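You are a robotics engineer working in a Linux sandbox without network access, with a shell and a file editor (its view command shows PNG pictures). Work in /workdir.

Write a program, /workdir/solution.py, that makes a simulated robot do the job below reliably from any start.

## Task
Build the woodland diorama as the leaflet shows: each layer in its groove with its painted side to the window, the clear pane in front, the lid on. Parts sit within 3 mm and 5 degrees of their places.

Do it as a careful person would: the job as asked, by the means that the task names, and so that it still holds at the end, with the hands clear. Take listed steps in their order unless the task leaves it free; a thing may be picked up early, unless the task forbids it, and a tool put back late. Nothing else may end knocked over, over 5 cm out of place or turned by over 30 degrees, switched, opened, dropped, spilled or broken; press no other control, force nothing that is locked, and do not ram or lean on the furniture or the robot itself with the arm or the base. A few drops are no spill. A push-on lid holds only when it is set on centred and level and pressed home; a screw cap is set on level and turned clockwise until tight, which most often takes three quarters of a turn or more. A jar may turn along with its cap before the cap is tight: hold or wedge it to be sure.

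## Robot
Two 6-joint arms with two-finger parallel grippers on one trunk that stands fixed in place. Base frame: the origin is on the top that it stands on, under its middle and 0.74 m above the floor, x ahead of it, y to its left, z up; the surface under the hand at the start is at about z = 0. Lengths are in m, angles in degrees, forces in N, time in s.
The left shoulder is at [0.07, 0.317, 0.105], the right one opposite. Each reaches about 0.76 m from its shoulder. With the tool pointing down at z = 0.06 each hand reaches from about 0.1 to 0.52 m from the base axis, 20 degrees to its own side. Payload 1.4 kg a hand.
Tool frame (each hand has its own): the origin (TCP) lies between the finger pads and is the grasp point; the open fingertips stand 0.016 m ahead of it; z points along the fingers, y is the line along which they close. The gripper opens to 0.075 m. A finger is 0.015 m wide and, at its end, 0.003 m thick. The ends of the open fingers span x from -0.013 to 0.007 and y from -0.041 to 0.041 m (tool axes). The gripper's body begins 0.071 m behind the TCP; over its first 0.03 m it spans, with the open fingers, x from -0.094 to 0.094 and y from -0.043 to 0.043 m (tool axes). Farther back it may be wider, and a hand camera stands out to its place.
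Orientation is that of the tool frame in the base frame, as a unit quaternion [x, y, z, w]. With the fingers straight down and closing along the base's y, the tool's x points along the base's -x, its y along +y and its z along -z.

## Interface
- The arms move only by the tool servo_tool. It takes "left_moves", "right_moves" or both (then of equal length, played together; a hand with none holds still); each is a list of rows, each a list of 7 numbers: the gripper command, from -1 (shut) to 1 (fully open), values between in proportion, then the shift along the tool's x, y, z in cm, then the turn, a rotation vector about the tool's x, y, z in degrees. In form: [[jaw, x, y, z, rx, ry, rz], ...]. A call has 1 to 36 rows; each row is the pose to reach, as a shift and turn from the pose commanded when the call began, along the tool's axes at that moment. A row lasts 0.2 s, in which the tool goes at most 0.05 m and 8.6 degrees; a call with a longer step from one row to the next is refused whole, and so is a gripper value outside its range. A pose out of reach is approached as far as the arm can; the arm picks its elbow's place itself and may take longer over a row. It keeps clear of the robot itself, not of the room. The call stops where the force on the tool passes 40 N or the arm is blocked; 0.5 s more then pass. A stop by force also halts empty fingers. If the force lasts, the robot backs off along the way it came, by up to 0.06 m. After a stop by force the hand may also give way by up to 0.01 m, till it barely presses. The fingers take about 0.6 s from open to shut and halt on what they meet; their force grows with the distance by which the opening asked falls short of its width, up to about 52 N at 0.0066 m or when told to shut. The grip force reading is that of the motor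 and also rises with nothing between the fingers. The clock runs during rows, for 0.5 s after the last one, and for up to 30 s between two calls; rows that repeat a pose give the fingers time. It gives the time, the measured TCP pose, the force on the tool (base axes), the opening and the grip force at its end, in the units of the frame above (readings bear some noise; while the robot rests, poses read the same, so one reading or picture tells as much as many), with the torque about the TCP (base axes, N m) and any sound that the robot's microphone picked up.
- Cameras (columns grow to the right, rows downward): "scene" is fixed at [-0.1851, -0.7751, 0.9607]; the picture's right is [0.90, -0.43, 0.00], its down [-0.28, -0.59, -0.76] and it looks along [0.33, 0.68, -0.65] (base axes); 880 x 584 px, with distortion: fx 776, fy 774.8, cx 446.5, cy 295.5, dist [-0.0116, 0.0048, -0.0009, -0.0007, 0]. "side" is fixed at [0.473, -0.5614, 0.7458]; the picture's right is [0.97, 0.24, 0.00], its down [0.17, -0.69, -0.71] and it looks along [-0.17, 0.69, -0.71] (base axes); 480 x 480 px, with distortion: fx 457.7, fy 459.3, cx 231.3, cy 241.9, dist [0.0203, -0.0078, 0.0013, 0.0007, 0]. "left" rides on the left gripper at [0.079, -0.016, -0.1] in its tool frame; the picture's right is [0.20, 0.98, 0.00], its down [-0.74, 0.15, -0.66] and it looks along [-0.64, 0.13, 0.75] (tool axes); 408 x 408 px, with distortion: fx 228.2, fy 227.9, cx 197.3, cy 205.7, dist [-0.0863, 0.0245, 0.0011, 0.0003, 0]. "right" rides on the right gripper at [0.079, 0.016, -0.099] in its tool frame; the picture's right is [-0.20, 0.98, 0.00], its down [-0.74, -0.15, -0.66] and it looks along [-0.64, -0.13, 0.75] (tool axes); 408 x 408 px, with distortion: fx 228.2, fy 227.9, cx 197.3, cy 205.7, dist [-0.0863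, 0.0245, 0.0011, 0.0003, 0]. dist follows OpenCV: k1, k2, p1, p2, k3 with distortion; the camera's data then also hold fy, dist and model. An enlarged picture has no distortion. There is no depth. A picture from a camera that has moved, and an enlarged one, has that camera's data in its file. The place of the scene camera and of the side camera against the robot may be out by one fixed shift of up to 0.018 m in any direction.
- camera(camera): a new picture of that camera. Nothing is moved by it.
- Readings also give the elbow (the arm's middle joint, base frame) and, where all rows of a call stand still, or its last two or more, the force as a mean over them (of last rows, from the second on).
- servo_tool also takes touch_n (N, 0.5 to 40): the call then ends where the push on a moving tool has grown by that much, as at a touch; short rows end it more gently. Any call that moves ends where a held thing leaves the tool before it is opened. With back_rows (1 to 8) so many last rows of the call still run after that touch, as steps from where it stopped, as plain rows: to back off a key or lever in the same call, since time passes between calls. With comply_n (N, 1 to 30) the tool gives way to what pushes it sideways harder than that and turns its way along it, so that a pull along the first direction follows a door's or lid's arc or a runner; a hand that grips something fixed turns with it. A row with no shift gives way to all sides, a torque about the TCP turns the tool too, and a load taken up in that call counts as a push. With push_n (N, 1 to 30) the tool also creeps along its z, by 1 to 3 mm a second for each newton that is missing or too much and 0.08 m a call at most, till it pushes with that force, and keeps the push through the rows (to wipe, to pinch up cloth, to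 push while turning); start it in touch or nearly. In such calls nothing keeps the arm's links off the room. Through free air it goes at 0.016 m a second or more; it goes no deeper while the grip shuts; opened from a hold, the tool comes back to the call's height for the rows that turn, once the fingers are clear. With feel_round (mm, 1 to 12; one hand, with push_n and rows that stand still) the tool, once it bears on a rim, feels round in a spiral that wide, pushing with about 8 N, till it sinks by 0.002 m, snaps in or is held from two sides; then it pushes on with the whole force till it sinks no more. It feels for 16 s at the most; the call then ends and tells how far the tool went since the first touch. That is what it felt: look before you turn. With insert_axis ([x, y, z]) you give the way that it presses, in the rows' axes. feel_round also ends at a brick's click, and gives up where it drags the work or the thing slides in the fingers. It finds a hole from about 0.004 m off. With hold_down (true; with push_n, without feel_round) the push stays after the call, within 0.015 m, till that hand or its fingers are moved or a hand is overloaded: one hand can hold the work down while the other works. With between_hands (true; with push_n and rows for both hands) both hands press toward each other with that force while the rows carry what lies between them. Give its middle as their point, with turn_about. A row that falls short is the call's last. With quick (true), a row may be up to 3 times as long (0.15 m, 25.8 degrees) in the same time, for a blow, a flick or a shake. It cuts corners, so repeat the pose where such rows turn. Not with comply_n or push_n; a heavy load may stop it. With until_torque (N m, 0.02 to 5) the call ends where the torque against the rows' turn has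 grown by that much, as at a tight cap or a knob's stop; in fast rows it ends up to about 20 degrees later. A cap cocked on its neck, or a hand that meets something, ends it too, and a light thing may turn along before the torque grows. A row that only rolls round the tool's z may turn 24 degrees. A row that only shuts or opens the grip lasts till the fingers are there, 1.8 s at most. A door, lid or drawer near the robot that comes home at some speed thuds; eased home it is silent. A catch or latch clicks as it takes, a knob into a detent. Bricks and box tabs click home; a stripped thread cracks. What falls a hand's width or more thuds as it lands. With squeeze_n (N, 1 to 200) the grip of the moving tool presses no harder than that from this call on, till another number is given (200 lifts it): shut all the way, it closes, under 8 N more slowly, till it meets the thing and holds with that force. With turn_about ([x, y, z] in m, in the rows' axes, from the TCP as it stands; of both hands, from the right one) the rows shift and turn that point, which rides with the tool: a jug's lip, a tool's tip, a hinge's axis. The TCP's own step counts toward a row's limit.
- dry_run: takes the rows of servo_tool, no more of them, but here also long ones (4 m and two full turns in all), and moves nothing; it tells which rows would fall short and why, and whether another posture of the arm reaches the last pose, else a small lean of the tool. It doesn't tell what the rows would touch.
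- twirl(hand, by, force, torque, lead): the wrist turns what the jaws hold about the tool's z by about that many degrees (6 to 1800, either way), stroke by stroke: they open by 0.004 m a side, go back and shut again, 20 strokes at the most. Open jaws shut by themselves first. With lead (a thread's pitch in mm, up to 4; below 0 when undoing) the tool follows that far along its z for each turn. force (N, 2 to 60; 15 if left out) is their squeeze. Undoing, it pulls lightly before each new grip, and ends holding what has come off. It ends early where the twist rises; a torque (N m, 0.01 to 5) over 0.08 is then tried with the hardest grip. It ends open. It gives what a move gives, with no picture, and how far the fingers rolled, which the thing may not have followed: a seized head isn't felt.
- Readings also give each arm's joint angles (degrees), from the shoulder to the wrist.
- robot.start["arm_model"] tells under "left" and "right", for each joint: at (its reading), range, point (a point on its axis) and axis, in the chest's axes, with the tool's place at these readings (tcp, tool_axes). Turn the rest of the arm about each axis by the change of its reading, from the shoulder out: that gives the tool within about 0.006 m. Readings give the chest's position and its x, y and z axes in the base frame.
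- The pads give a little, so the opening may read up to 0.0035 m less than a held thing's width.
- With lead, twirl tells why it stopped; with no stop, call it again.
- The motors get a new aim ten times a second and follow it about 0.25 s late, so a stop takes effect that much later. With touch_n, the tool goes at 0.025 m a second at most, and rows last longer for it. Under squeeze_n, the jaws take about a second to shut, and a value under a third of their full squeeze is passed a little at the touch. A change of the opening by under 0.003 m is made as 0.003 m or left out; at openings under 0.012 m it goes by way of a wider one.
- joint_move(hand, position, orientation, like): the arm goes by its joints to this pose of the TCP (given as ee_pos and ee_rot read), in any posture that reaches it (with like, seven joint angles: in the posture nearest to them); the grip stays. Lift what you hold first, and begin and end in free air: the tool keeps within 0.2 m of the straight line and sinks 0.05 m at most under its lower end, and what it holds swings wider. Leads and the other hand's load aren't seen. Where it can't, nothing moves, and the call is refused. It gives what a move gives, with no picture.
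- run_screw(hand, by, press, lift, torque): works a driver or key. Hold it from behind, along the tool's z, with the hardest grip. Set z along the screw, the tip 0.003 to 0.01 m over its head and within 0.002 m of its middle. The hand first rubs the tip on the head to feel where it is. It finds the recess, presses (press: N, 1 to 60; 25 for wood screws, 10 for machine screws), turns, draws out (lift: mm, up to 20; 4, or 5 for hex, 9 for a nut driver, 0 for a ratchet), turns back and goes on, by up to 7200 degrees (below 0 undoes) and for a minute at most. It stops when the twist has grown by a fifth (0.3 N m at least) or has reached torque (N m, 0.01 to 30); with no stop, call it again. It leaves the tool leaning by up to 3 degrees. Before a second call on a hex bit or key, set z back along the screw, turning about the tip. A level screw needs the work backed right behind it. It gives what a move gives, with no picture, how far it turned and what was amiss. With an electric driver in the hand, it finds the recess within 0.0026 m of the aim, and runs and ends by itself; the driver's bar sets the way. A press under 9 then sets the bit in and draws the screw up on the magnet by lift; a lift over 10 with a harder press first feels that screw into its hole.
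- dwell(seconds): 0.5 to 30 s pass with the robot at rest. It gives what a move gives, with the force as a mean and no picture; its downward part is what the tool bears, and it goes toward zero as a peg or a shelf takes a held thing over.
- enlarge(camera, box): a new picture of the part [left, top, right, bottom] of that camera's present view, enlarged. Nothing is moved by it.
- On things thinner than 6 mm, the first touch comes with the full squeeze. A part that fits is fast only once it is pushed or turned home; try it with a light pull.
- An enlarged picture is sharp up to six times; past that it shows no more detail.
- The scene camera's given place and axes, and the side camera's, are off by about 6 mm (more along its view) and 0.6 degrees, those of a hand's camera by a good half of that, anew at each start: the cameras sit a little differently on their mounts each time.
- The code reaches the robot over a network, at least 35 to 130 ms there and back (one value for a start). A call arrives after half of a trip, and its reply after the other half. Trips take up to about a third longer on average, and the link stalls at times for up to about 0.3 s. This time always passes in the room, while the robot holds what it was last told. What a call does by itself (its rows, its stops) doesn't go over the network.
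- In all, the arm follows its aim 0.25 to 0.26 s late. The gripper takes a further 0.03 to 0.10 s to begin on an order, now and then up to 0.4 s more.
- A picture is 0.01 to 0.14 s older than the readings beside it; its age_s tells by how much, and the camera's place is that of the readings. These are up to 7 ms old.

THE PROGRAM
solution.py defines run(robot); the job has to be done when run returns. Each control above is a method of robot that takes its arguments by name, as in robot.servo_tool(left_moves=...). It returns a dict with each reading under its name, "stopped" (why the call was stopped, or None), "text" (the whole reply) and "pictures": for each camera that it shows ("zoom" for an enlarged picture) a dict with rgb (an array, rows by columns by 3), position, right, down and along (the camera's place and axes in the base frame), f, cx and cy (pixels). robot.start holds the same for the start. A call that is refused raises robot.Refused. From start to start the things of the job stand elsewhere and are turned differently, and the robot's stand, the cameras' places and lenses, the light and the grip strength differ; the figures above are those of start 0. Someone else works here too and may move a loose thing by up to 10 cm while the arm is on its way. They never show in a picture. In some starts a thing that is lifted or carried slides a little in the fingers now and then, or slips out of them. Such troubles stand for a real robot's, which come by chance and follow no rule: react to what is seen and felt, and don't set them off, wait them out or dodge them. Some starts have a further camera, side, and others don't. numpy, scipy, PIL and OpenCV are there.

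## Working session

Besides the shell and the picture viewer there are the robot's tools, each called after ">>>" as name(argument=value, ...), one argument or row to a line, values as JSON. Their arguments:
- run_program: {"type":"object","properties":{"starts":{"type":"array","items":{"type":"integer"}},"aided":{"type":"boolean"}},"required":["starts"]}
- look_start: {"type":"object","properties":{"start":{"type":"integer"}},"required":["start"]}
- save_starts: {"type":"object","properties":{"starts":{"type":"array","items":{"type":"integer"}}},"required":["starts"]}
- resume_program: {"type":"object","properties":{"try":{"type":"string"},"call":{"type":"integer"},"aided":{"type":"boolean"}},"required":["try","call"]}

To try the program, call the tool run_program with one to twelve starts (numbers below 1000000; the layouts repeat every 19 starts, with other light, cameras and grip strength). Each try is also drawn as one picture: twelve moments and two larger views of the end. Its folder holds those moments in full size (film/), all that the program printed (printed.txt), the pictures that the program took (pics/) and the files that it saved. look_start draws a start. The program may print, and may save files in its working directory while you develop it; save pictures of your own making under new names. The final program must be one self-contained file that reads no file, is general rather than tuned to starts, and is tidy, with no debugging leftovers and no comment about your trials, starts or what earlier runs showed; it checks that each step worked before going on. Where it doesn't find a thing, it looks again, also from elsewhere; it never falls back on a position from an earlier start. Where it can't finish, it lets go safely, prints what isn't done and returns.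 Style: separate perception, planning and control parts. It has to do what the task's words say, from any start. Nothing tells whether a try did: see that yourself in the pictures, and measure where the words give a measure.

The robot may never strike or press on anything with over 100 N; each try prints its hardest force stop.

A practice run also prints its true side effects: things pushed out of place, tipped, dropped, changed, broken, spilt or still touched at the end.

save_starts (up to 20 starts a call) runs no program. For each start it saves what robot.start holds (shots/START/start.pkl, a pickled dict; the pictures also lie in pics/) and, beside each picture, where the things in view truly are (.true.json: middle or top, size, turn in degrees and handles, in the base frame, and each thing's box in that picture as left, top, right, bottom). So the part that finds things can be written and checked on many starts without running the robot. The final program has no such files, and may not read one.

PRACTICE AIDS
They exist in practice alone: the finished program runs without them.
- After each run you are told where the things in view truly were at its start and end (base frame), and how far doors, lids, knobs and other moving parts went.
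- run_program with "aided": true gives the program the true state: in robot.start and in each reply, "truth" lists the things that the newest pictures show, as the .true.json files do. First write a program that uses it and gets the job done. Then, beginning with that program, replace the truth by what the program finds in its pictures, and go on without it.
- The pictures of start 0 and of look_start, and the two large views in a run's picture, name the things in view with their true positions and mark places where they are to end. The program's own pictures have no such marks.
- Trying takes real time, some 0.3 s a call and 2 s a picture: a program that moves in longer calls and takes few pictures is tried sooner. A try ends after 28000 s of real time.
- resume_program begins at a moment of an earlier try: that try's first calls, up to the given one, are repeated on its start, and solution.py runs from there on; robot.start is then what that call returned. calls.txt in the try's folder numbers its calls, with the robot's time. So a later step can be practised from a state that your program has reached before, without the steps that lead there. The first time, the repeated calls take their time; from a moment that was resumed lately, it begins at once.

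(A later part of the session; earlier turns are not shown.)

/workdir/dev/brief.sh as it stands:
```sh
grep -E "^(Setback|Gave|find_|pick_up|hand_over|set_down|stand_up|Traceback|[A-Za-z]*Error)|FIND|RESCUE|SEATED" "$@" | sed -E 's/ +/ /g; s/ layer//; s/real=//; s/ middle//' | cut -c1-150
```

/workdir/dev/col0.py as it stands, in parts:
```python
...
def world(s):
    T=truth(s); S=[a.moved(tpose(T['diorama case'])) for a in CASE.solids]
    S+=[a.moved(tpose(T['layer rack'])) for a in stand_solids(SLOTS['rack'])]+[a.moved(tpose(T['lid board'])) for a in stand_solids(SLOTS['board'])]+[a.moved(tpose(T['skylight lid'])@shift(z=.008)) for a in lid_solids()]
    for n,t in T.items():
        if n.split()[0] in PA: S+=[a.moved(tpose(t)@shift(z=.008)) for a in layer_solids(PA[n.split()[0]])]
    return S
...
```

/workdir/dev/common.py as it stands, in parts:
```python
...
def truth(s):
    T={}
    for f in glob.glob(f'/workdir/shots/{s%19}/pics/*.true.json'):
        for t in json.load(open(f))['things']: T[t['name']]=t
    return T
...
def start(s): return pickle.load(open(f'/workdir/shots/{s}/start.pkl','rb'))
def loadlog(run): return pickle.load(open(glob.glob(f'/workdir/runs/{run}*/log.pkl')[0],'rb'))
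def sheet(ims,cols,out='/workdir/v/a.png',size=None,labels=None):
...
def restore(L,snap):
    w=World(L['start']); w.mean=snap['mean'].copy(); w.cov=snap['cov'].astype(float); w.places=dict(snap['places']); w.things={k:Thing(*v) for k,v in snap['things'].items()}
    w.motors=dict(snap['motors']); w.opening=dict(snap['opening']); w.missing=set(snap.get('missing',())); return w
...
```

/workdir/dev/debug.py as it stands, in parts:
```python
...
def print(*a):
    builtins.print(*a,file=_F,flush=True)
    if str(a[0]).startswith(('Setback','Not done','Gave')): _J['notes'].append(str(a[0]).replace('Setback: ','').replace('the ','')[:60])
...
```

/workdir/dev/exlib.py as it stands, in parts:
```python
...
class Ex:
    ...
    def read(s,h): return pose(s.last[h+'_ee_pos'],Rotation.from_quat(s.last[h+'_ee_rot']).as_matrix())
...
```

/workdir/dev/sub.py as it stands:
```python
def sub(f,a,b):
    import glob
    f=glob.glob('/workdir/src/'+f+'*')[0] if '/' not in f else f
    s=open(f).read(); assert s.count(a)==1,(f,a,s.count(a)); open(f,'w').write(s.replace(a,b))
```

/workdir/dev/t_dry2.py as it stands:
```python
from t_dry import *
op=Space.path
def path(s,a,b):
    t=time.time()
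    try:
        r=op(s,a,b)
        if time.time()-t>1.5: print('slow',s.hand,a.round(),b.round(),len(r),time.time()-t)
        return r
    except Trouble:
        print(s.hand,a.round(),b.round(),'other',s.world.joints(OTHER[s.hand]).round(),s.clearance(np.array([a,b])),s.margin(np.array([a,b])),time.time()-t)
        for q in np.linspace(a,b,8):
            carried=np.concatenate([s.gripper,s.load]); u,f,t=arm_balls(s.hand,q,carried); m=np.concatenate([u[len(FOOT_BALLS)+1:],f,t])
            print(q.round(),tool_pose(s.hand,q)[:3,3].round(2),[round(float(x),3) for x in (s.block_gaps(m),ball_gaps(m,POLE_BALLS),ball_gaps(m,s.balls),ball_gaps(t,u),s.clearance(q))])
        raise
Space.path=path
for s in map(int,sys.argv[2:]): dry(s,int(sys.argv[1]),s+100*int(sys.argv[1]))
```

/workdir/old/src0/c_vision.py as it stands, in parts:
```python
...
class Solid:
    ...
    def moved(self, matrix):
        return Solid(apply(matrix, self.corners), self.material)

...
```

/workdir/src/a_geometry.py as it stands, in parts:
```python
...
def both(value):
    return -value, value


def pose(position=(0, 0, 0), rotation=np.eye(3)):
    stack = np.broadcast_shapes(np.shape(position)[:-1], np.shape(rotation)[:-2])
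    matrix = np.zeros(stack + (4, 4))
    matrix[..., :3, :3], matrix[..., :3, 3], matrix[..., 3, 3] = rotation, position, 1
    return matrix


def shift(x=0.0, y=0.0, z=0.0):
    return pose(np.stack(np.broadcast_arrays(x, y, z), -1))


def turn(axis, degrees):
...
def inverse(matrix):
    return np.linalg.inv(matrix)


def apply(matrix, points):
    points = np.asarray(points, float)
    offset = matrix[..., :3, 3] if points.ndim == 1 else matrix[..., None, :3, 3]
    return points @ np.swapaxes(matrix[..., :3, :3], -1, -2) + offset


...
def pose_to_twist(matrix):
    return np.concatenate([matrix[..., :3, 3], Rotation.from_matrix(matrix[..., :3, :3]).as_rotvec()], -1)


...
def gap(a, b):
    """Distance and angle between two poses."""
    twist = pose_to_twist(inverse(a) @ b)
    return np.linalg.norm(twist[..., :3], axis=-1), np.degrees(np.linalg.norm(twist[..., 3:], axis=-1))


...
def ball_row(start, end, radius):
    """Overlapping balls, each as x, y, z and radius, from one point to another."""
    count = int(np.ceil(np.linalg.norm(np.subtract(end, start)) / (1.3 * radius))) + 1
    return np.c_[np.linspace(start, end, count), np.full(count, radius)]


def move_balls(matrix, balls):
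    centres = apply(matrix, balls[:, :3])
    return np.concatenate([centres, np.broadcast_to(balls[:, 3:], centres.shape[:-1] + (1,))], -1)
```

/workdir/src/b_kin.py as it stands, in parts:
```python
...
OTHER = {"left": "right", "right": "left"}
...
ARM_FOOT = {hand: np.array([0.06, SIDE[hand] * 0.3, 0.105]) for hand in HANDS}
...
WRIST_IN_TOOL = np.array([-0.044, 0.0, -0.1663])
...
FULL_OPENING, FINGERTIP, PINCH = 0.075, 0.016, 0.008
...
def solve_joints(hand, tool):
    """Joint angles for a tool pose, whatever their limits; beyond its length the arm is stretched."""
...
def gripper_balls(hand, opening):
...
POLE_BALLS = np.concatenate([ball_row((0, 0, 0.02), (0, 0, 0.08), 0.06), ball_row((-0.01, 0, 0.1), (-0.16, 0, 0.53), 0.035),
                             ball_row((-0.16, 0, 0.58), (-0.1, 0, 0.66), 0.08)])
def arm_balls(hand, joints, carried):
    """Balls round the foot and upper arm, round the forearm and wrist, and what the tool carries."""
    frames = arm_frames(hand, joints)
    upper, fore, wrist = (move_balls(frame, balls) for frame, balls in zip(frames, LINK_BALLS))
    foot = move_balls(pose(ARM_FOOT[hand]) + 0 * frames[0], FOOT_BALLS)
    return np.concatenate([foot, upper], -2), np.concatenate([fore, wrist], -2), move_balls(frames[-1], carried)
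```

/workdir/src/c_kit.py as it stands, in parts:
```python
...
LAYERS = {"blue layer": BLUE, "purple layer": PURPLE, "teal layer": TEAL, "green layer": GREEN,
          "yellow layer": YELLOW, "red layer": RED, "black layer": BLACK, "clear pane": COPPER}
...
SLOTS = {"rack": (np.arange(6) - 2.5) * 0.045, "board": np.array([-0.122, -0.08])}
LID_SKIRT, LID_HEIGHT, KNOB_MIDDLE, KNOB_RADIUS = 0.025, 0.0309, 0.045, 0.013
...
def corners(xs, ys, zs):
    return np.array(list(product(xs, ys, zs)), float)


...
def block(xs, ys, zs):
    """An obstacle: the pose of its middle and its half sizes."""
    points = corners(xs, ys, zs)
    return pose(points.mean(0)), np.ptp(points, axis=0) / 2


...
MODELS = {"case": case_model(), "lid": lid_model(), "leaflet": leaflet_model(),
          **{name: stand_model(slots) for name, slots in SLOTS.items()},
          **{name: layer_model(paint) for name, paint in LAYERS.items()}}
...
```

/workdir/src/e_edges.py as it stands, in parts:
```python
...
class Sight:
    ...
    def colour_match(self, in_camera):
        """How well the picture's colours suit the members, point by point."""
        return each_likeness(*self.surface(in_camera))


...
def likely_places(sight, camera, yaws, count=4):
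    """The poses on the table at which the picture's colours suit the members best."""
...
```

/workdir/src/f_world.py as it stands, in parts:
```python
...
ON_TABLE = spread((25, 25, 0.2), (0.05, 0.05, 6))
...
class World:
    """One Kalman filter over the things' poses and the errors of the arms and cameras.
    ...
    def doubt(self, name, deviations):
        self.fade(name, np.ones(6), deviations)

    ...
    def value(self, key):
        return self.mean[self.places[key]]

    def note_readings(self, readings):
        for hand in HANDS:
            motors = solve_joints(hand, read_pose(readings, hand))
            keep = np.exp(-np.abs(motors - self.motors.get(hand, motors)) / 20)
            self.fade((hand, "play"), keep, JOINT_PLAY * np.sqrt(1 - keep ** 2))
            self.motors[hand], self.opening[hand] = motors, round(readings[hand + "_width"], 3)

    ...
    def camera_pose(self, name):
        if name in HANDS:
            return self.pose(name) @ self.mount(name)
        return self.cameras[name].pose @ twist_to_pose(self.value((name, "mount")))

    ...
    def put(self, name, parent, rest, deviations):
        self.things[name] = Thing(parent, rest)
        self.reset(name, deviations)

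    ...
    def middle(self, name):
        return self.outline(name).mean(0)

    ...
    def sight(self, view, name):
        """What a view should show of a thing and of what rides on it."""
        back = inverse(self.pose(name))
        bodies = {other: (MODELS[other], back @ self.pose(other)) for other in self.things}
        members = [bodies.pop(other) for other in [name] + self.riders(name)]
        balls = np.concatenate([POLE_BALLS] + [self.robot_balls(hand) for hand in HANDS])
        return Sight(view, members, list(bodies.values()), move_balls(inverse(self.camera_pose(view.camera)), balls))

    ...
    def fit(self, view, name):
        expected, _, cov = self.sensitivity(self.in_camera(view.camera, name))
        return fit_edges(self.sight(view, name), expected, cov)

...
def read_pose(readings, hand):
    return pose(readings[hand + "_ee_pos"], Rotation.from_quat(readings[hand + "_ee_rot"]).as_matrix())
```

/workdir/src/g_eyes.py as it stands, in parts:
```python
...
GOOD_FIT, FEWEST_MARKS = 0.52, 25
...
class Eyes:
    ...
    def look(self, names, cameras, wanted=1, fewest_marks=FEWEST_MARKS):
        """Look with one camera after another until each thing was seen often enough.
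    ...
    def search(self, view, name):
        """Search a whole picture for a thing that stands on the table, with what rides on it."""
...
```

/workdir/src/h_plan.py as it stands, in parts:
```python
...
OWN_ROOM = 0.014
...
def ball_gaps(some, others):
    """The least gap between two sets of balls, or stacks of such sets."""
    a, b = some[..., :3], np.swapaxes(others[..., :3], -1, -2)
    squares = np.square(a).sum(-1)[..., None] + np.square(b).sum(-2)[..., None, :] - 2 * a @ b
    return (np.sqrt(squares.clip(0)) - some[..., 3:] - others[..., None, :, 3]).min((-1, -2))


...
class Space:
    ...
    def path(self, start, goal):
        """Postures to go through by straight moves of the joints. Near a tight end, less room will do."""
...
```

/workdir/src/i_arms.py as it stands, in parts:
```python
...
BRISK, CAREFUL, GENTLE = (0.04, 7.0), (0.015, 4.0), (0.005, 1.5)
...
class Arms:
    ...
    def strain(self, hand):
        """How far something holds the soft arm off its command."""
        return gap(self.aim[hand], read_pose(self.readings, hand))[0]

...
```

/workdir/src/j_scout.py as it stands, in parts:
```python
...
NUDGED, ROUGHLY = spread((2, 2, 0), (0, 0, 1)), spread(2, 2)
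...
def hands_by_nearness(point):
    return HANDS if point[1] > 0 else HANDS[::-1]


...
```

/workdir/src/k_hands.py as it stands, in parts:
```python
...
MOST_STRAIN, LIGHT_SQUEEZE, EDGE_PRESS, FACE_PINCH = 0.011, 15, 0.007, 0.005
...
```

View /workdir/v/a.png

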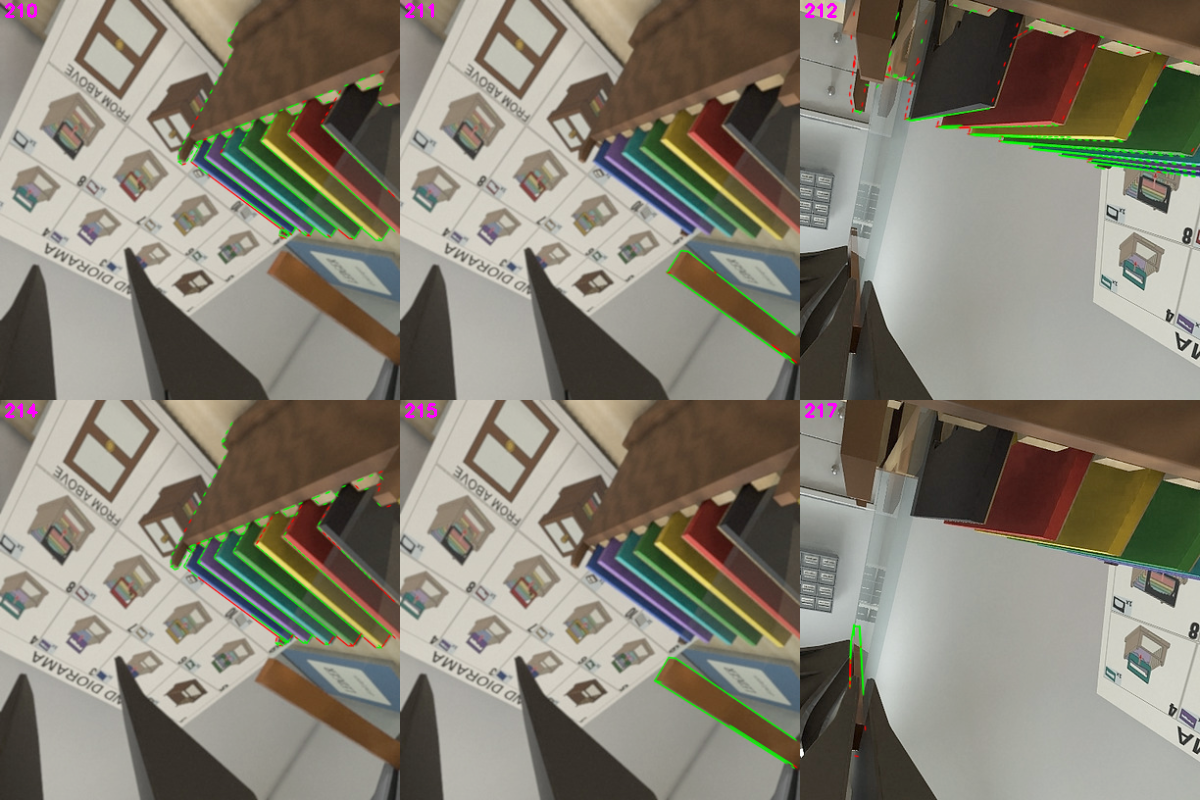

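```bash
cd /workdir/dev && export OMP_NUM_THREADS=1 OPENBLAS_NUM_THREADS=1 && cat > t_lift.py <<'EOF'
# lean of the gripped layer against its stand at the grip, and strain after the first part of the lift
from common import *
np.set_printoptions(precision=1)
R=[]
for r in sorted(glob.glob(f'/workdir/runs/{sys.argv[1]}')):
    L=loadlog(os.path.basename(r)); C=L['calls']
    for i,(k,aim,z,n) in enumerate(C[:-1]):
        h='left' if 'left_moves' in k else 'right'
        if 'squeeze_n' in k and k[h+'_moves'][0][0]==-1 and .002<z[h+'_width']<.005:
            e=[e for e in L['log'] if e['call']<n][-1]; name=e['name']
            if name not in LAYERS or e['world']['things'][name][0] not in SLOTS: continue
            w=restore(L,e['world']); st=w.things[name]; slot=w.pose(st.parent)@st.rest
            lean=np.degrees(w.value(name)[3]); w.note_readings(z); t=inverse(slot)@w.pose(h); n_=t[:3,1]*np.sign(t[1,1])
            foot=apply(t,[0,0,PINCH]); fy=foot[1]+n_[2]*(foot[2]-.01)
            k2,aim2,z2,_=C[i+1]; w.note_readings(z2); t2=inverse(slot)@w.pose(h); m=t2@inverse(t)
            R.append((gap(aim2,read_pose(z2,h))[0]*1000,r[-8:],name,h,f'est lean {lean:.1f} grip lean {np.degrees(n_[2]):.1f} yaw {np.degrees(n_[0]):.1f} foot y {fy*1000:.1f} then',pose_to_twist(m)*[1e3,1e3,1e3,57,57,57]))
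R.sort(key=lambda x:-x[0])
for x in R[:7]+[y for y in R[7:] if y[2]=='black layer']: print(f'{x[0]:.1f}',*x[1:])
EOF
python3 t_lift.py '024_*'; cd ..; grep -B4 -A1 "^Setback: a move" runs/024_start190/debug.txt runs/024_start202/debug.txt | cut -d: -f2- | cut -c1-330 | sed 's/^runs.024_start....debug.txt-//'
```

```text
8.6 start193 black layer left est lean -0.1 grip lean 0.0 yaw -0.1 foot y 0.0 then [ 1.3 -9.6 26.9  4.3  0.3  0.3]
7.1 start198 green layer right est lean -0.1 grip lean -0.1 yaw -0.0 foot y 0.2 then [-0.1 -0.8 25.4 -0.  -0.3  0. ]
6.1 start191 yellow layer right est lean -0.4 grip lean -0.4 yaw -0.3 foot y -0.3 then [-0.  -0.  23.7 -0.1 -0.1 -0.1]
5.8 start198 yellow layer right est lean -0.2 grip lean -0.1 yaw -0.2 foot y -0.3 then [ 1.   1.3 21.7  0.  -0.3 -0.2]
5.5 start190 yellow layer right est lean -0.2 grip lean -0.1 yaw -0.1 foot y -0.4 then [ 1.3  1.1 25.   2.7 -0.4 -0.1]
5.4 start198 blue layer right est lean -0.1 grip lean 0.1 yaw -0.1 foot y 0.4 then [ 0.9 -0.6 23.8 -0.2 -0.3 -0. ]
5.3 start191 purple layer right est lean -0.3 grip lean -0.4 yaw -0.1 foot y -0.8 then [ 0.1 -0.1 26.4 -0.2 -0.1  0.2]
5.1 start191 black layer right est lean -0.2 grip lean -0.2 yaw -0.2 foot y 0.6 then [ 1.4 -0.1 24.  -0.1 -0.4 -0.2]
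4.7 start198 black layer right est lean -0.2 grip lean -0.1 yaw -0.0 foot y -0.4 then [ 1.6 -0.8 24.8 -3.1 -0.8  0.2]
4.7 start202 black layer right est lean -0.2 grip lean -0.2 yaw -0.1 foot y -0.5 then [ 0.7 -0.3 27.1 -0.  -0.1  0.1]
4.7 start190 black layer right est lean 0.5 grip lean 0.3 yaw 0.1 foot y -0.1 then [ 1.1  0.1 25.4 -0.1 -0.3 -0.1]
3.9 start200 black layer right est lean -0.2 grip lean -0.2 yaw -0.5 foot y -0.7 then [-0.7  0.8 26.4 -0.3 -0.  -0.2]
3.7 start196 black layer right est lean 0.1 grip lean -0.1 yaw -0.3 foot y -0.4 then [ 1.4  1.  24.8 -0.2 -0.3 -0.1]
3.4 start199 black layer right est lean -0.0 grip lean -0.3 yaw -0.1 foot y -1.6 then [-3.7  1.3 30.5  0.2  0.6  0.2]
2.9 start192 black layer right est lean 0.0 grip lean -0.2 yaw 0.1 foot y 0.3 then [-0.4 -0.8 30.4 -0.  -0.1  0.2]
2.6 start197 black layer right est lean -0.0 grip lean -0.2 yaw 0.0 foot y 0.3 then [ 0.2 -0.1 28.5 -0.3  0.1  0.1]
2.4 start201 black layer right est lean 2.5 grip lean 2.5 yaw 0.0 foot y -0.6 then [-0.8  0.8 29.7  0.   0.4 -0.1]
2.1 start195 black layer left est lean -0.4 grip lean -0.2 yaw -0.1 foot y -0.6 then [-2.  -0.4 27.7 -0.6  0.3  0.1]
 row 3 (row 3: the arm would meet the robot's body; short by 0.006 m and 0.0 degrees)
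      call198 right rows2 lag [ 0.   0.1 -0.1  0.1 -0.   0. ] strain 0.4 F [-0.3, -0.5, 0.1] w 0.0241 
      call199 right rows8 lag [ 4.1 -6.3  4.5  3.6 -4.3  4.3] strain 37.3 F [0.2, 0.1, 0.0] w 0.0241 
 row 1 (row 1: the arm would meet the robot's body; short by 0.006 m and 2.0 degrees)
Setback: a move fell short.
take_stock ['red layer'] t=360.8 real=468 call=200
--
      call228 right rows11 lag [-1.3  3.7 -3.4 -1.3  1.4 -1. ] strain 19.3 F [-0.8, -1.8, 0.2] w 0.0241 
 row 5 (row 5: the arm would meet the robot's body; short by 0.006 m and 0.0 degrees)
      call230 right rows2 lag [-0.   0.   0.1 -0.   0.1  0.1] strain 0.5 F [-0.5, -1.1, 0.5] w 0.0241 
      call231 right rows8 lag [ 0.2 -0.3  0.2  0.5 -0.8  0.4] strain 2.6 F [0.4, 1.1, -0.6] w 0.0241 
Setback: a move fell short.
take_stock ['red layer'] t=436.2 real=556 call=231
--
      call187 left rows35 lag [ 0.5 -0.1  0.1  0.5 -0.7  0.1] strain 1.9 F [-0.3, 0.0, 0.7] w 0.0129 
    fit#178 left rack 0.73 n359 c0.87/440 [-1.4  2.1 -1.6 -0.2 -0.4  0.1]
    fit#179 left black layer 0.83 n86 c0.80/172 [-0.7  0.  -0.3 -0.1  0.   0. ]
pick ['black layer'] t=336.1 real=430 call=188
Setback: a move was refused: row 31 steps farther than a row can; nothing moved.
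take_stock ['black layer'] t=336.1 real=436 call=188
```

```bash
cd /workdir/dev && export OMP_NUM_THREADS=1 OPENBLAS_NUM_THREADS=1 && sh brief.sh ../runs/024_start190/debug.txt | sed -n 6,30p; grep -h "robot's body" ../runs/*/debug.txt | wc -l; grep -l "robot's body" ../runs/*/debug.txt; cat > t_body.py <<'EOF'
from common import *
import re
np.set_printoptions(precision=3)
for f in sorted(glob.glob('/workdir/runs/*/debug.txt')):
    T=open(f).read().split('\n'); ns=[int(re.search(r'call(\d+)',T[i-1]).group(1)) for i,l in enumerate(T) if "robot's body" in l]
    if not ns: continue
    L=loadlog(f.split('/')[3])
    for k,aim,z,n in L['calls']:
        if n in ns:
            h='left' if 'left_moves' in k else 'right'; o=OTHER[h]; q=solve_joints(h,read_pose(z,h)); qo=solve_joints(o,read_pose(z,o))
            u,fo,t=arm_balls(h,q,gripper_balls(h,round(z[h+'_width'],3))); ob=np.concatenate(arm_balls(o,qo,gripper_balls(o,.03)))
            print(f.split('/')[3],n,h,'tcp',read_pose(z,h)[:3,3],'q',q.round(),'own',ball_gaps(t,u).round(3),'pole',ball_gaps(np.r_[u,fo,t],POLE_BALLS).round(3),'other',ball_gaps(np.r_[u,fo,t],ob).round(3),'cam',apply(read_pose(z,h),(.088,0,-.11)),'wrist',apply(read_pose(z,h),WRIST_IN_TOOL))
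EOF
python3 t_body.py | head -20
```

```text
Setback: stopped in row 7 (left hand): the held thing left the tool; the commanded pose is now the measured one.
find_fallen ['red'] t=287.4 375 call=166
 FIND#0 red OnGround 4 score 0.24 [250.1 243.4 41.2] y [0.35, -0.7, -0.62] z [-0.26, 0.56, -0.78]
 FIND#1 red OnGround 8 score 0.21 [250.4 243.6 41.4] y [0.34, -0.7, -0.63] z [-0.27, 0.56, -0.78]
 RESCUE 1.5 right open0.024 tip[-47 0 54] pitch1 p0 lift[ 0 0 13]
pick_up ['red'] t=321.2 451 call=183
Setback: a move fell short.
find_fallen ['red'] t=360.8 468 call=200
 FIND#2 red OnGround 4 score 0.21 [250.8 243.8 40.5] y [0.33, -0.7, -0.63] z [-0.28, 0.57, -0.78]
 FIND#3 red OnGround 8 score 0.26 [250.1 243.2 40.4] y [0.34, -0.72, -0.61] z [-0.26, 0.55, -0.79]
 RESCUE 1.7 right open0.024 tip[-49 0 59] pitch0 p0 lift[ 0 0 13]
pick_up ['red'] t=400.4 541 call=218
Setback: a move fell short.
find_fallen ['red'] t=436.2 556 call=231
 FIND#4 red OnGround 4 score 0.21 [250.9 244.2 39.7] y [0.34, -0.7, -0.62] z [-0.27, 0.56, -0.78]
 FIND#5 red OnGround 8 score 0.25 [249.4 243.5 40. ] y [0.33, -0.71, -0.62] z [-0.26, 0.56, -0.79]
 RESCUE 1.6 right open0.024 tip[-45 0 28] pitch0 p0 lift[ 0 0 13]
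pick_up ['red'] t=475.4 633 call=249
find_in_fingers ['red', 'right'] t=515.3 656 call=261
 FIND#6 red InFingers 5 score 0.24 [ 346.4 -139. 303. ] y [0.45, -0.82, -0.35] z [-0.08, 0.36, -0.93] [-0.2 -1.5 -0.3 0.1 -0.8 -0.1]
hand_over ['red'] t=531.6 687 call=273
 SEATED red [0. 0. 0. 0. 0. 0.]
 SEATED black [0. 0. 0. 0. 0. 0.]
 SEATED clear pane [0. 0. 0. 0. 0. 0.]
 SEATED lid [0. 0. 0. 0. 0. 0.]
9
../runs/019_start0/debug.txt
../runs/024_start190/debug.txt
019_start0 55 left tcp [0.128 0.366 0.066] q [ 55. -19. 137.  73.  -1. -20.] own 0.009 pole 0.177 other 0.094 cam [0.117 0.301 0.19 ] wrist [0.154 0.436 0.221]
019_start0 58 left tcp [0.128 0.366 0.065] q [ 55. -19. 137.  73.  -1. -20.] own 0.008 pole 0.177 other 0.094 cam [0.117 0.301 0.189] wrist [0.154 0.436 0.22 ]
019_start0 59 left tcp [0.128 0.366 0.065] q [ 55. -19. 137.  73.  -1. -20.] own 0.008 pole 0.177 other 0.094 cam [0.117 0.301 0.189] wrist [0.154 0.436 0.22 ]
019_start0 60 left tcp [0.128 0.366 0.065] q [ 55. -19. 137.  73.  -1. -20.] own 0.008 pole 0.177 other 0.094 cam [0.117 0.301 0.189] wrist [0.154 0.436 0.22 ]
019_start0 61 left tcp [0.128 0.366 0.065] q [ 55. -19. 137.  73.  -1. -20.] own 0.008 pole 0.177 other 0.094 cam [0.117 0.3   0.189] wrist [0.154 0.436 0.22 ]
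019_start0 62 left tcp [0.128 0.366 0.065] q [ 55. -19. 137.  73.  -1. -20.] own 0.008 pole 0.177 other 0.094 cam [0.117 0.3   0.189] wrist [0.154 0.436 0.22 ]
024_start190 196 right tcp [0.171 0.198 0.06 ] q [ 87.  23. 122. -29. -43.  64.] own 0.222 pole 0.021 other 0.04 cam [0.036 0.163 0.038] wrist [0.081 0.078 0.144]
024_start190 199 right tcp [0.171 0.198 0.061] q [ 87.  23. 123. -29. -42.  64.] own 0.222 pole 0.021 other 0.04 cam [0.036 0.163 0.039] wrist [0.081 0.077 0.145]
024_start190 228 right tcp [0.181 0.208 0.057] q [ 83.  24. 120. -26. -32.  64.] own 0.223 pole 0.042 other 0.041 cam [0.048 0.161 0.047] wrist [0.109 0.083 0.15 ]
```

```bash
cd /workdir/dev && export OMP_NUM_THREADS=1 OPENBLAS_NUM_THREADS=1 && cat dry.sh && cat t_dry.py 2>/dev/null | head -70
```

```text
export OMP_NUM_THREADS=1 OPENBLAS_NUM_THREADS=1; cd /workdir/dev
python3 t_dry2.py $1 0 1 2 3 5 6 7 8 9 > /tmp/p1.txt 2>&1 &
python3 t_dry2.py $1 10 11 12 13 14 15 16 17 18 > /tmp/p2.txt 2>&1; wait; cat /tmp/p1.txt /tmp/p2.txt
# dry run of the whole job on the true layout with an ideal robot and no vision: checks the planning
from t_plan import *
import common, traceback
G=vars(common)
class FakeRobot:
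    class Refused(Exception): pass
    def __init__(s,st): s.start=st; s.r={k:v for k,v in st.items() if k!='pictures'}; s.r['stopped']=None; s.p={h:read_pose(st,h) for h in HANDS}; s.rows=0; s.thick=0
    def servo_tool(s,**k):
        for h in HANDS:
            if h+'_moves' in k:
                rows=np.array(k[h+'_moves']); s.rows+=len(rows)+3
                P=np.array([np.eye(4)]+[twist_to_pose(np.r_[r[1:4]/100,np.radians(r[4:])]) for r in rows]); d,a=gap(P[:-1],P[1:])
                assert d.max()<.05 and a.max()<8.6,(d.max(),a.max())
                s.p[h]=s.p[h]@P[-1]; s.r[h+'_ee_pos']=s.p[h][:3,3]; s.r[h+'_ee_rot']=Rotation.from_matrix(s.p[h][:3,:3]).as_quat()
                s.r[h+'_width']=max((rows[-1,0]+1)/2*.075,s.thick*(rows[-1,0]<-.99))
        return dict(s.r)
def dry(s,jiggle=0,seed=0):
    R=FakeRobot(start(s)); j=Job(R); w=true_world(s); vars(j.world).update(vars(w)); w=j.world; w.missing=set()
    rg=np.random.default_rng(seed)
    if jiggle:
        for h in HANDS: w.mean[w.places[h,'offset']]=rg.normal(size=6)*[1,1,1.2,2,2,2]; w.mean[w.places[h,'sag']]=[0,.05,.1,.5,.2,0]
    j.eyes.look=lambda names,*a,**k:[True]*len(names)
    for h in HANDS: j.arms.follow({h:[raised(w.joints(h)[0])]},BRISK)
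    o=f'{s:2d}'; t0=time.time(); ho=j.hands.hand_over; n=[0]
    def count(name): n[0]+=1; ho(name)
    j.hands.hand_over=count
    for name in SEATS:
        R.thick=handling_of(name).width-.001; r0=R.rows; n[0]=0
        try: j.install(name); o+=f' {R.rows-r0}'+'H'*n[0]
        except Trouble as e:
            o+=f' [{name}: {e} @{[f.name for f in traceback.extract_tb(e.__traceback__)][2:5]}]'; w.put(name,'case',SEATS[name],np.zeros(6))
    print(o,f'{time.time()-t0:.0f}s',flush=True)
if __name__=='__main__':
    for s in map(int,sys.argv[2:]): dry(s,int(sys.argv[1]),s+100*int(sys.argv[1]))
```

```bash
cd /workdir/dev && export OMP_NUM_THREADS=1 OPENBLAS_NUM_THREADS=1 && python3 - <<'EOF'
from sub import sub
sub('i_','BRISK, CAREFUL, GENTLE = (0.04, 7.0)','BRISK, CAREFUL, GENTLE = (0.038, 6.5)')
sub('h_p','# The robot does not bring a gripper nearer than this to its upper arm.','# The robot does not bring a gripper nearer than this to its upper arm or to the plates that the arms stand on.')
sub('h_p','''              block(both(2), (left, 2), both(2)), block(both(2), (-2, right), both(2))]
''','''              block(both(2), (left, 2), both(2)), block(both(2), (-2, right), both(2))]
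    blocks += [(pose(foot * (1, 1, 0)), FOOT_PLATE + OWN_ROOM) for foot in ARM_FOOT.values()]
''')
sub('b_','''FOOT_BALLS = ball_row((0, 0, -0.07), (0, 0, 0), 0.062)
''','''FOOT_BALLS, FOOT_PLATE = ball_row((0, 0, -0.07), (0, 0, 0), 0.062), np.array([0.04, 0.102, 0.02])
''')
sub('h_p','lifting=[(0, 0), (0.016, 0), (0.022, 3), (0.029, 9), (0.039, 15), (0.05, 18)],','lifting=[(0, 0), (0.016, 0), (0.027, 1), (0.033, 5), (0.041, 13), (0.052, 18)],')
sub('h_p','''    for index in np.argsort(-merit - 4 * shown.mean(1)):
        if merit[index] + 4 * shown[index].mean() <= best_merit:''','''    for index in np.argsort(-merit - FULL_VIEW * shown.mean(1)):
        if merit[index] + FULL_VIEW * shown[index].mean() <= best_merit:''')
sub('h_p','total = merit[index] + 4 * (shown','total = merit[index] + FULL_VIEW * (shown')
sub('h_p','''def skeleton(hand, joints):''','''FULL_VIEW = 7.0


def skeleton(hand, joints):''')
sub('k_','''            if arms.strain(hand) > MOST_STRAIN:
''','''            if stand.parent and arms.strain(hand) > EASY_STRAIN and scout.in_place(stand.parent) is False:
''')
sub('k_','MOST_STRAIN, LIGHT_SQUEEZE, EDGE_PRESS, FACE_PINCH = 0.011,','EASY_STRAIN, LIGHT_SQUEEZE, EDGE_PRESS, FACE_PINCH = 0.005,')
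sub('j_','''    def locate(self, name):
        """Make sure where the case or a stand is, and search for it if it was moved."""
        self.world.doubt(name, NUDGED)
        cameras = self.cameras(hands_by_nearness(self.world.middle(name))[0])
        if not self.eyes.look([name], cameras, fewest_marks=5 * FEWEST_MARKS)[0]:
''','''    def in_place(self, name):
        """Whether the case or a stand is about where it was; None if no camera can tell."""
        self.world.doubt(name, NUDGED)
        cameras = self.cameras(hands_by_nearness(self.world.middle(name))[0])
        return self.eyes.look([name], cameras, fewest_marks=5 * FEWEST_MARKS)[0]

    def locate(self, name):
        """Make sure where the case or a stand is, and search for it if it was moved."""
        if not self.in_place(name):
''')
EOF
sed -i "s/s.r\['stopped'\]=None;/s.r['stopped']=None; s.r['text']='';/" t_dry2.py; grep -n "text" t_dry2.py | head -3; time sh dry.sh 1
```

```text
 0 182 217 170 193 201 175 245 167 158 16s
 1 195 213 200 178 237 183 194 193 153 13s
 2 200 217 189 225 231 204 231 339H 188 15s
 3 188 181 192 307H 189 151 175 188 165 16s
 5 178 214 194 230 197 164 157 363H 153 14s
 6 180 203 169 183 234 174 201 214 150 14s
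 7 169 203 176 185 170 177 372H 323H 153 13s
 8 223 322H 160 308H 220 195 204 166 155 18s
 9 165 200 178 188 171 161 213 197 153 12s
10 181 191 166 174 201 201 251 209 167 14s
11 169 217 348H 168 152 187 203 358H 164 12s
12 196 225 173 197 167 200 180 198 155 13s
13 323H 202 171 318H 328H 316H 332H 189 152 13s
14 188 172 204 186 161 152 154 167 158 13s
15 202 237 176 164 208 183 200 189 169 14s
16 180 228 169 317H 187 149 193 167 150 16s
slow left [-101.   -8.   42.   81.   15.  -27.] [ -2.   6.  83.  78. -68. 109.] 6 1.548316478729248
17 205 242 180 201 209 205 170 332H 170 16s
slow left [-61.  -9.  99.  31.  -4.  32.] [-71.  -2. 119. -17.  -8.   1.] 6 2.2582180500030518
18 191 214 250 198 176 155 148 371H 153 17s
real	2m12.196s
user	4m8.234s
sys	0m3.320s
```

```bash
cd /workdir/dev && export OMP_NUM_THREADS=1 OPENBLAS_NUM_THREADS=1; ls ../shots; python3 -c "
from common import *
for k,t in truth(4).items(): print(k,t['centre'],t['size'],t['yaw'],t['tilt'],t.get('foot_top_z'))
S=[start(s) for s in (4,23,42)]
print([list(s['pictures']) for s in S])
sheet([S[0]['pictures']['scene']['rgb']]+[s['pictures']['side']['rgb'] for s in S if 'side' in s['pictures']][:1],2,size=584)
"; sed -n 1,25p t_plan.py
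```

```text
0
1
10
11
12
13
14
15
16
17
18
19
2
20
21
22
23
24
25
26
27
28
29
3
30
31
32
33
34
35
36
37
4
42
5
6
7
8
9
diorama case [0.396, -0.097, 0.082] [0.16, 0.184, 0.123] 99.0 94 [-0.007, 0.171]
blue sky layer [0.304, 0.103, 0.058] [0.13, 0.004, 0.1] -105.0 0 [0.008, 0.108]
purple mountain layer [0.174, 0.138, 0.058] [0.13, 0.004, 0.1] -105.0 0 [0.008, 0.108]
teal hill layer [0.226, -0.435, 0.058] [0.13, 0.004, 0.1] -87.0 0 [0.008, 0.108]
green fir layer [0.392, 0.081, 0.058] [0.13, 0.004, 0.1] -105.0 0 [0.008, 0.108]
yellow fence layer [0.261, 0.115, 0.058] [0.13, 0.004, 0.1] -105.0 0 [0.008, 0.108]
red toadstool layer [0.348, 0.092, 0.058] [0.13, 0.004, 0.1] -105.0 0 [0.008, 0.108]
black bough layer [0.217, 0.126, 0.058] [0.13, 0.004, 0.1] -105.0 0 [0.008, 0.108]
clear pane [0.184, -0.437, 0.058] [0.13, 0.004, 0.1] -87.0 0 [0.008, 0.108]
skylight lid [0.348, -0.429, 0.036] [0.158, 0.182, 0.055] -87.0 0 [0.008, 0.063]
lid board [0.306, -0.431, 0.014] [0.2, 0.28, 0.028] -87.0 0 [0.0, 0.028]
ledger paper pad [0.58, 0.31, 0.006] [0.254, 0.203, 0.011] -93.0 0 [0.0, 0.011]
layer rack [0.283, 0.109, 0.014] [0.2, 0.28, 0.028] -105.0 0 [0.0, 0.028]
floral paper pad [0.58, -0.575, 0.006] [0.254, 0.203, 0.011] -88.0 0 [0.0, 0.011]
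[['scene', 'right', 'left', 'side'], ['scene', 'right', 'left', 'side'], ['scene', 'right', 'left', 'side']]
from common import *
import time
def true_world(s):
    w=World(start(s)); T=truth(s); z=np.zeros(6)
    for n,t in T.items():
        k={'diorama case':'case','layer rack':'rack','lid board':'board','diorama leaflet':'leaflet'}.get(n)
        if k: w.put(k,None,tpose(t),z)
    if 'leaflet' not in w.things: w.put('leaflet',None,on_table(.62,.05,-90) if w.pose('case')[1,3]>0 else on_table(.55,-.2,-90),z)
    for n,t in T.items():
        k='lid' if n=='skylight lid' else next((l for l in LAYERS if l.split()[0]==n.split()[0]),None)
        if k:
            p='board' if k in('lid','teal layer','clear pane') else 'rack'; w.put(k,p,inverse(w.pose(p))@tpose(t)@shift(z=.008),z)
    return w
def desc(t):
    p=apply(t,[0,0,PINCH]); return f'f{int(t[1,1]<0)} t{np.degrees(np.arctan2(-t[2,0],-t[2,2])):.0f} ({p[0]*1000:.0f},{p[2]*1000:.0f})'
if __name__=='__main__':
  for s in map(int,sys.argv[1:]):
    w=true_world(s); o=f'{s:2d}'; t0=time.time()
    for n in SEATS:
        g=handling_of(n).grips
        L={h:lifting_tracks(w,h,n,g.tools)[0]+g.costs for h in HANDS}; S={h:seating_tracks(w,h,n,g.tools)[0] for h in HANDS}
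        c=[np.array([L[h]+F[h] for h in HANDS]) for F in ([finishing_costs(S,k) for k in range(3)] if n!='lid' else [S])]
        h,i=np.unravel_index(c[-1].argmin(),c[-1].shape)
        o+=f' | {HANDS[h][0]} {desc(g.tools[i])} '+'/'.join(dict.fromkeys(f'{min(99,x.min()):.0f}' for x in c))
        w.put(n,'case',SEATS[n],np.zeros(6))
```

View /workdir/v/a.png

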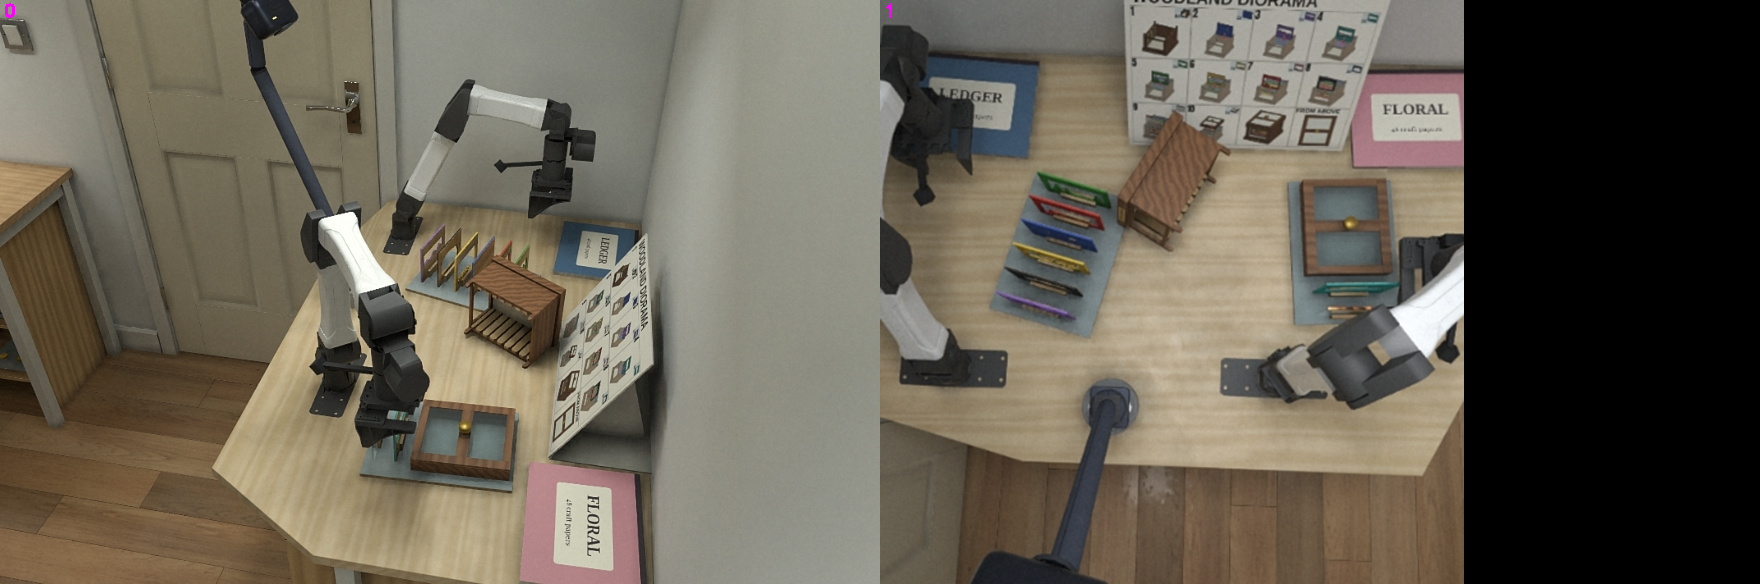

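```bash
cd /workdir/dev && export OMP_NUM_THREADS=1 OPENBLAS_NUM_THREADS=1 && python3 - <<'EOF'
from sub import sub
sub('c_','''# Stand-ins for the layers''','''# The case may have been knocked over. Then it rests on an edge of its base and on two posts.
UPRIGHT = np.eye(4)[None]
TIPPED = np.array([turn("x", 93.4) @ shift(y=half) @ turn("z", 90 * quarter) for quarter, half in enumerate((0.092, 0.08) * 2)])

# Stand-ins for the layers''')
sub('c_','block(both(0.012), both(0.012), (0, 0.055))]','block(both(0.012), both(0.012), (LID_HEIGHT, 0.055))]')
sub('h_p','''@lru_cache(maxsize=None)
def part_balls(name):
    """Balls that fill the main block of a part."""
    middle, half = MODELS[name].blocks[0]
    radius = half.min()
    grid = corners(*(np.linspace(radius - size, size - radius, int(np.ceil((size - radius) / 0.009)) + 1)
                     for size in half))
    return move_balls(middle, np.c_[grid, np.full(len(grid), radius)])
''','''@lru_cache(maxsize=None)
def part_balls(name):
    """Balls that fill a thing's blocks."""
    balls = []
    for middle, half in MODELS[name].blocks:
        grid = corners(*(np.linspace(-reach, reach, int(np.ceil(reach / 0.009)) + 1) for reach in half - half.min()))
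        balls.append(move_balls(middle, np.c_[grid, np.full(len(grid), half.min())]))
    return np.concatenate(balls)
''')
EOF
cat > t_tip.py <<'EOF'
from common import *
import time
class R: pass
for s in map(int,sys.argv[1:]):
    r=R(); r.start=start(s); w=World(r.start); e=Eyes(r,w)
    for cam in e.fixed:
        view=w.cameras[cam]; o=f'{s} {cam:5s}'; t0=time.time()
        for att in np.r_[UPRIGHT,TIPPED]:
            trial=copy.deepcopy(w); trial.put('case',None,np.eye(4),ON_TABLE); sg=trial.sight(view,'case'); sg.members=[(m,att@p) for m,p in sg.members]; best=(0,0,0,0)
            for place in likely_places(sg,trial.camera_pose(cam),np.arange(0,360,10)):
                trial.put('case',None,place@att,(ON_TABLE.reshape(2,3)@np.abs(att[:3,:3])).ravel()); f=trial.fit(view,'case')
                if f.count>125: best=max(best,(f.score+np.r_[trial.sight(view,'case').colour_match(f.pose),0].mean(),f.score,f.count,0))
            o+=f' | {best[0]:.2f} {best[1]:.2f}'
        print(o,f'{time.time()-t0:.0f}s',flush=True)
EOF
python3 t_tip.py 4 23 42 0 1 2 3 5 6 7 > /tmp/a.txt & python3 t_tip.py 8 9 10 11 12 13 14 15 16 17 18 > /tmp/b.txt; wait; cat /tmp/a.txt /tmp/b.txt
```

```text
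4 scene | 1.05 0.29 | 1.19 0.43 | 1.35 0.53 | 1.22 0.47 | 1.44 0.62 9s
4 side  | 0.96 0.30 | 1.57 0.61 | 1.57 0.60 | 1.50 0.56 | 1.57 0.59 7s
23 scene | 0.93 0.38 | 1.22 0.33 | 1.44 0.51 | 1.20 0.27 | 1.10 0.30 9s
23 side  | 0.91 0.22 | 1.22 0.48 | 1.02 0.36 | 1.30 0.51 | 1.07 0.40 8s
42 scene | 0.91 0.32 | 0.00 0.00 | 1.36 0.48 | 1.45 0.58 | 1.59 0.70 8s
42 side  | 0.97 0.29 | 1.28 0.50 | 1.25 0.42 | 1.29 0.44 | 1.22 0.42 8s
0 scene | 1.66 0.71 | 0.95 0.34 | 1.24 0.52 | 1.14 0.37 | 1.04 0.37 8s
0 side  | 1.66 0.73 | 0.92 0.41 | 1.08 0.43 | 1.24 0.53 | 1.33 0.63 7s
1 scene | 1.68 0.73 | 1.18 0.52 | 1.00 0.43 | 1.03 0.39 | 0.94 0.34 8s
1 side  | 1.55 0.62 | 1.11 0.41 | 1.01 0.34 | 1.04 0.38 | 1.08 0.30 8s
2 scene | 1.75 0.79 | 1.07 0.26 | 1.03 0.21 | 1.22 0.44 | 0.99 0.20 8s
2 side  | 1.61 0.68 | 0.85 0.27 | 0.85 0.23 | 1.06 0.59 | 0.78 0.26 7s
3 scene | 1.67 0.71 | 1.21 0.43 | 1.04 0.43 | 1.09 0.37 | 0.91 0.32 9s
3 side  | 1.67 0.73 | 1.25 0.44 | 1.10 0.46 | 1.10 0.45 | 1.00 0.42 6s
5 scene | 1.62 0.70 | 1.14 0.38 | 1.12 0.33 | 1.07 0.39 | 1.11 0.38 8s
5 side  | 1.61 0.68 | 1.25 0.50 | 1.32 0.56 | 1.32 0.47 | 1.31 0.56 6s
6 scene | 1.66 0.71 | 1.06 0.36 | 1.16 0.48 | 1.11 0.39 | 1.02 0.37 9s
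6 side  | 1.60 0.66 | 1.18 0.38 | 1.29 0.53 | 1.27 0.45 | 1.36 0.50 6s
7 scene | 1.75 0.77 | 0.64 0.13 | 1.13 0.45 | 0.99 0.35 | 1.02 0.37 9s
7 side  | 1.61 0.64 | 1.10 0.40 | 1.16 0.42 | 1.23 0.46 | 1.20 0.39 6s
8 scene | 1.68 0.74 | 1.08 0.34 | 0.99 0.29 | 1.19 0.46 | 1.02 0.45 9s
8 side  | 1.63 0.68 | 0.74 0.38 | 0.87 0.15 | 1.12 0.27 | 0.91 0.16 7s
9 scene | 0.86 0.30 | 0.81 0.08 | 0.63 0.08 | 1.01 0.41 | 0.57 0.07 11s
9 side  | 0.84 0.25 | 0.86 0.30 | 0.90 0.30 | 0.67 0.28 | 0.96 0.25 8s
10 scene | 1.68 0.74 | 1.07 0.29 | 1.36 0.53 | 1.23 0.47 | 1.15 0.40 9s
10 side  | 1.55 0.61 | 1.38 0.51 | 1.40 0.58 | 1.34 0.48 | 1.27 0.42 7s
11 scene | 1.65 0.70 | 0.00 0.00 | 1.05 0.38 | 1.01 0.32 | 1.12 0.32 8s
11 side  | 1.55 0.65 | 1.11 0.60 | 0.92 0.29 | 0.92 0.38 | 0.91 0.29 7s
12 scene | 1.72 0.78 | 1.05 0.36 | 0.94 0.17 | 1.22 0.40 | 1.06 0.47 9s
12 side  | 1.60 0.67 | 1.12 0.45 | 1.17 0.47 | 1.18 0.46 | 1.12 0.42 7s
13 scene | 1.40 0.56 | 1.00 0.37 | 1.16 0.42 | 1.23 0.49 | 0.99 0.23 9s
13 side  | 1.54 0.70 | 0.97 0.35 | 0.90 0.33 | 1.06 0.41 | 0.93 0.33 7s
14 scene | 1.65 0.70 | 1.13 0.41 | 1.14 0.27 | 1.03 0.32 | 1.17 0.38 6s
14 side  | 1.60 0.67 | 0.97 0.37 | 1.01 0.44 | 1.06 0.40 | 0.98 0.38 7s
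15 scene | 1.65 0.71 | 1.02 0.40 | 0.96 0.32 | 1.08 0.33 | 0.99 0.36 8s
15 side  | 1.54 0.63 | 1.06 0.37 | 1.10 0.38 | 1.22 0.41 | 1.24 0.40 6s
16 scene | 1.62 0.69 | 1.00 0.39 | 0.95 0.29 | 1.13 0.37 | 1.02 0.35 7s
16 side  | 1.64 0.68 | 1.08 0.35 | 0.99 0.36 | 1.16 0.40 | 1.04 0.29 8s
17 scene | 0.80 0.26 | 0.91 0.27 | 0.92 0.29 | 0.80 0.33 | 0.98 0.27 8s
17 side  | 1.67 0.72 | 0.93 0.30 | 0.99 0.27 | 1.26 0.46 | 1.05 0.36 8s
18 scene | 1.71 0.75 | 1.08 0.30 | 1.01 0.24 | 1.05 0.40 | 1.18 0.35 8s
18 side  | 1.68 0.73 | 1.00 0.34 | 1.00 0.31 | 1.27 0.48 | 0.95 0.37 9s
```

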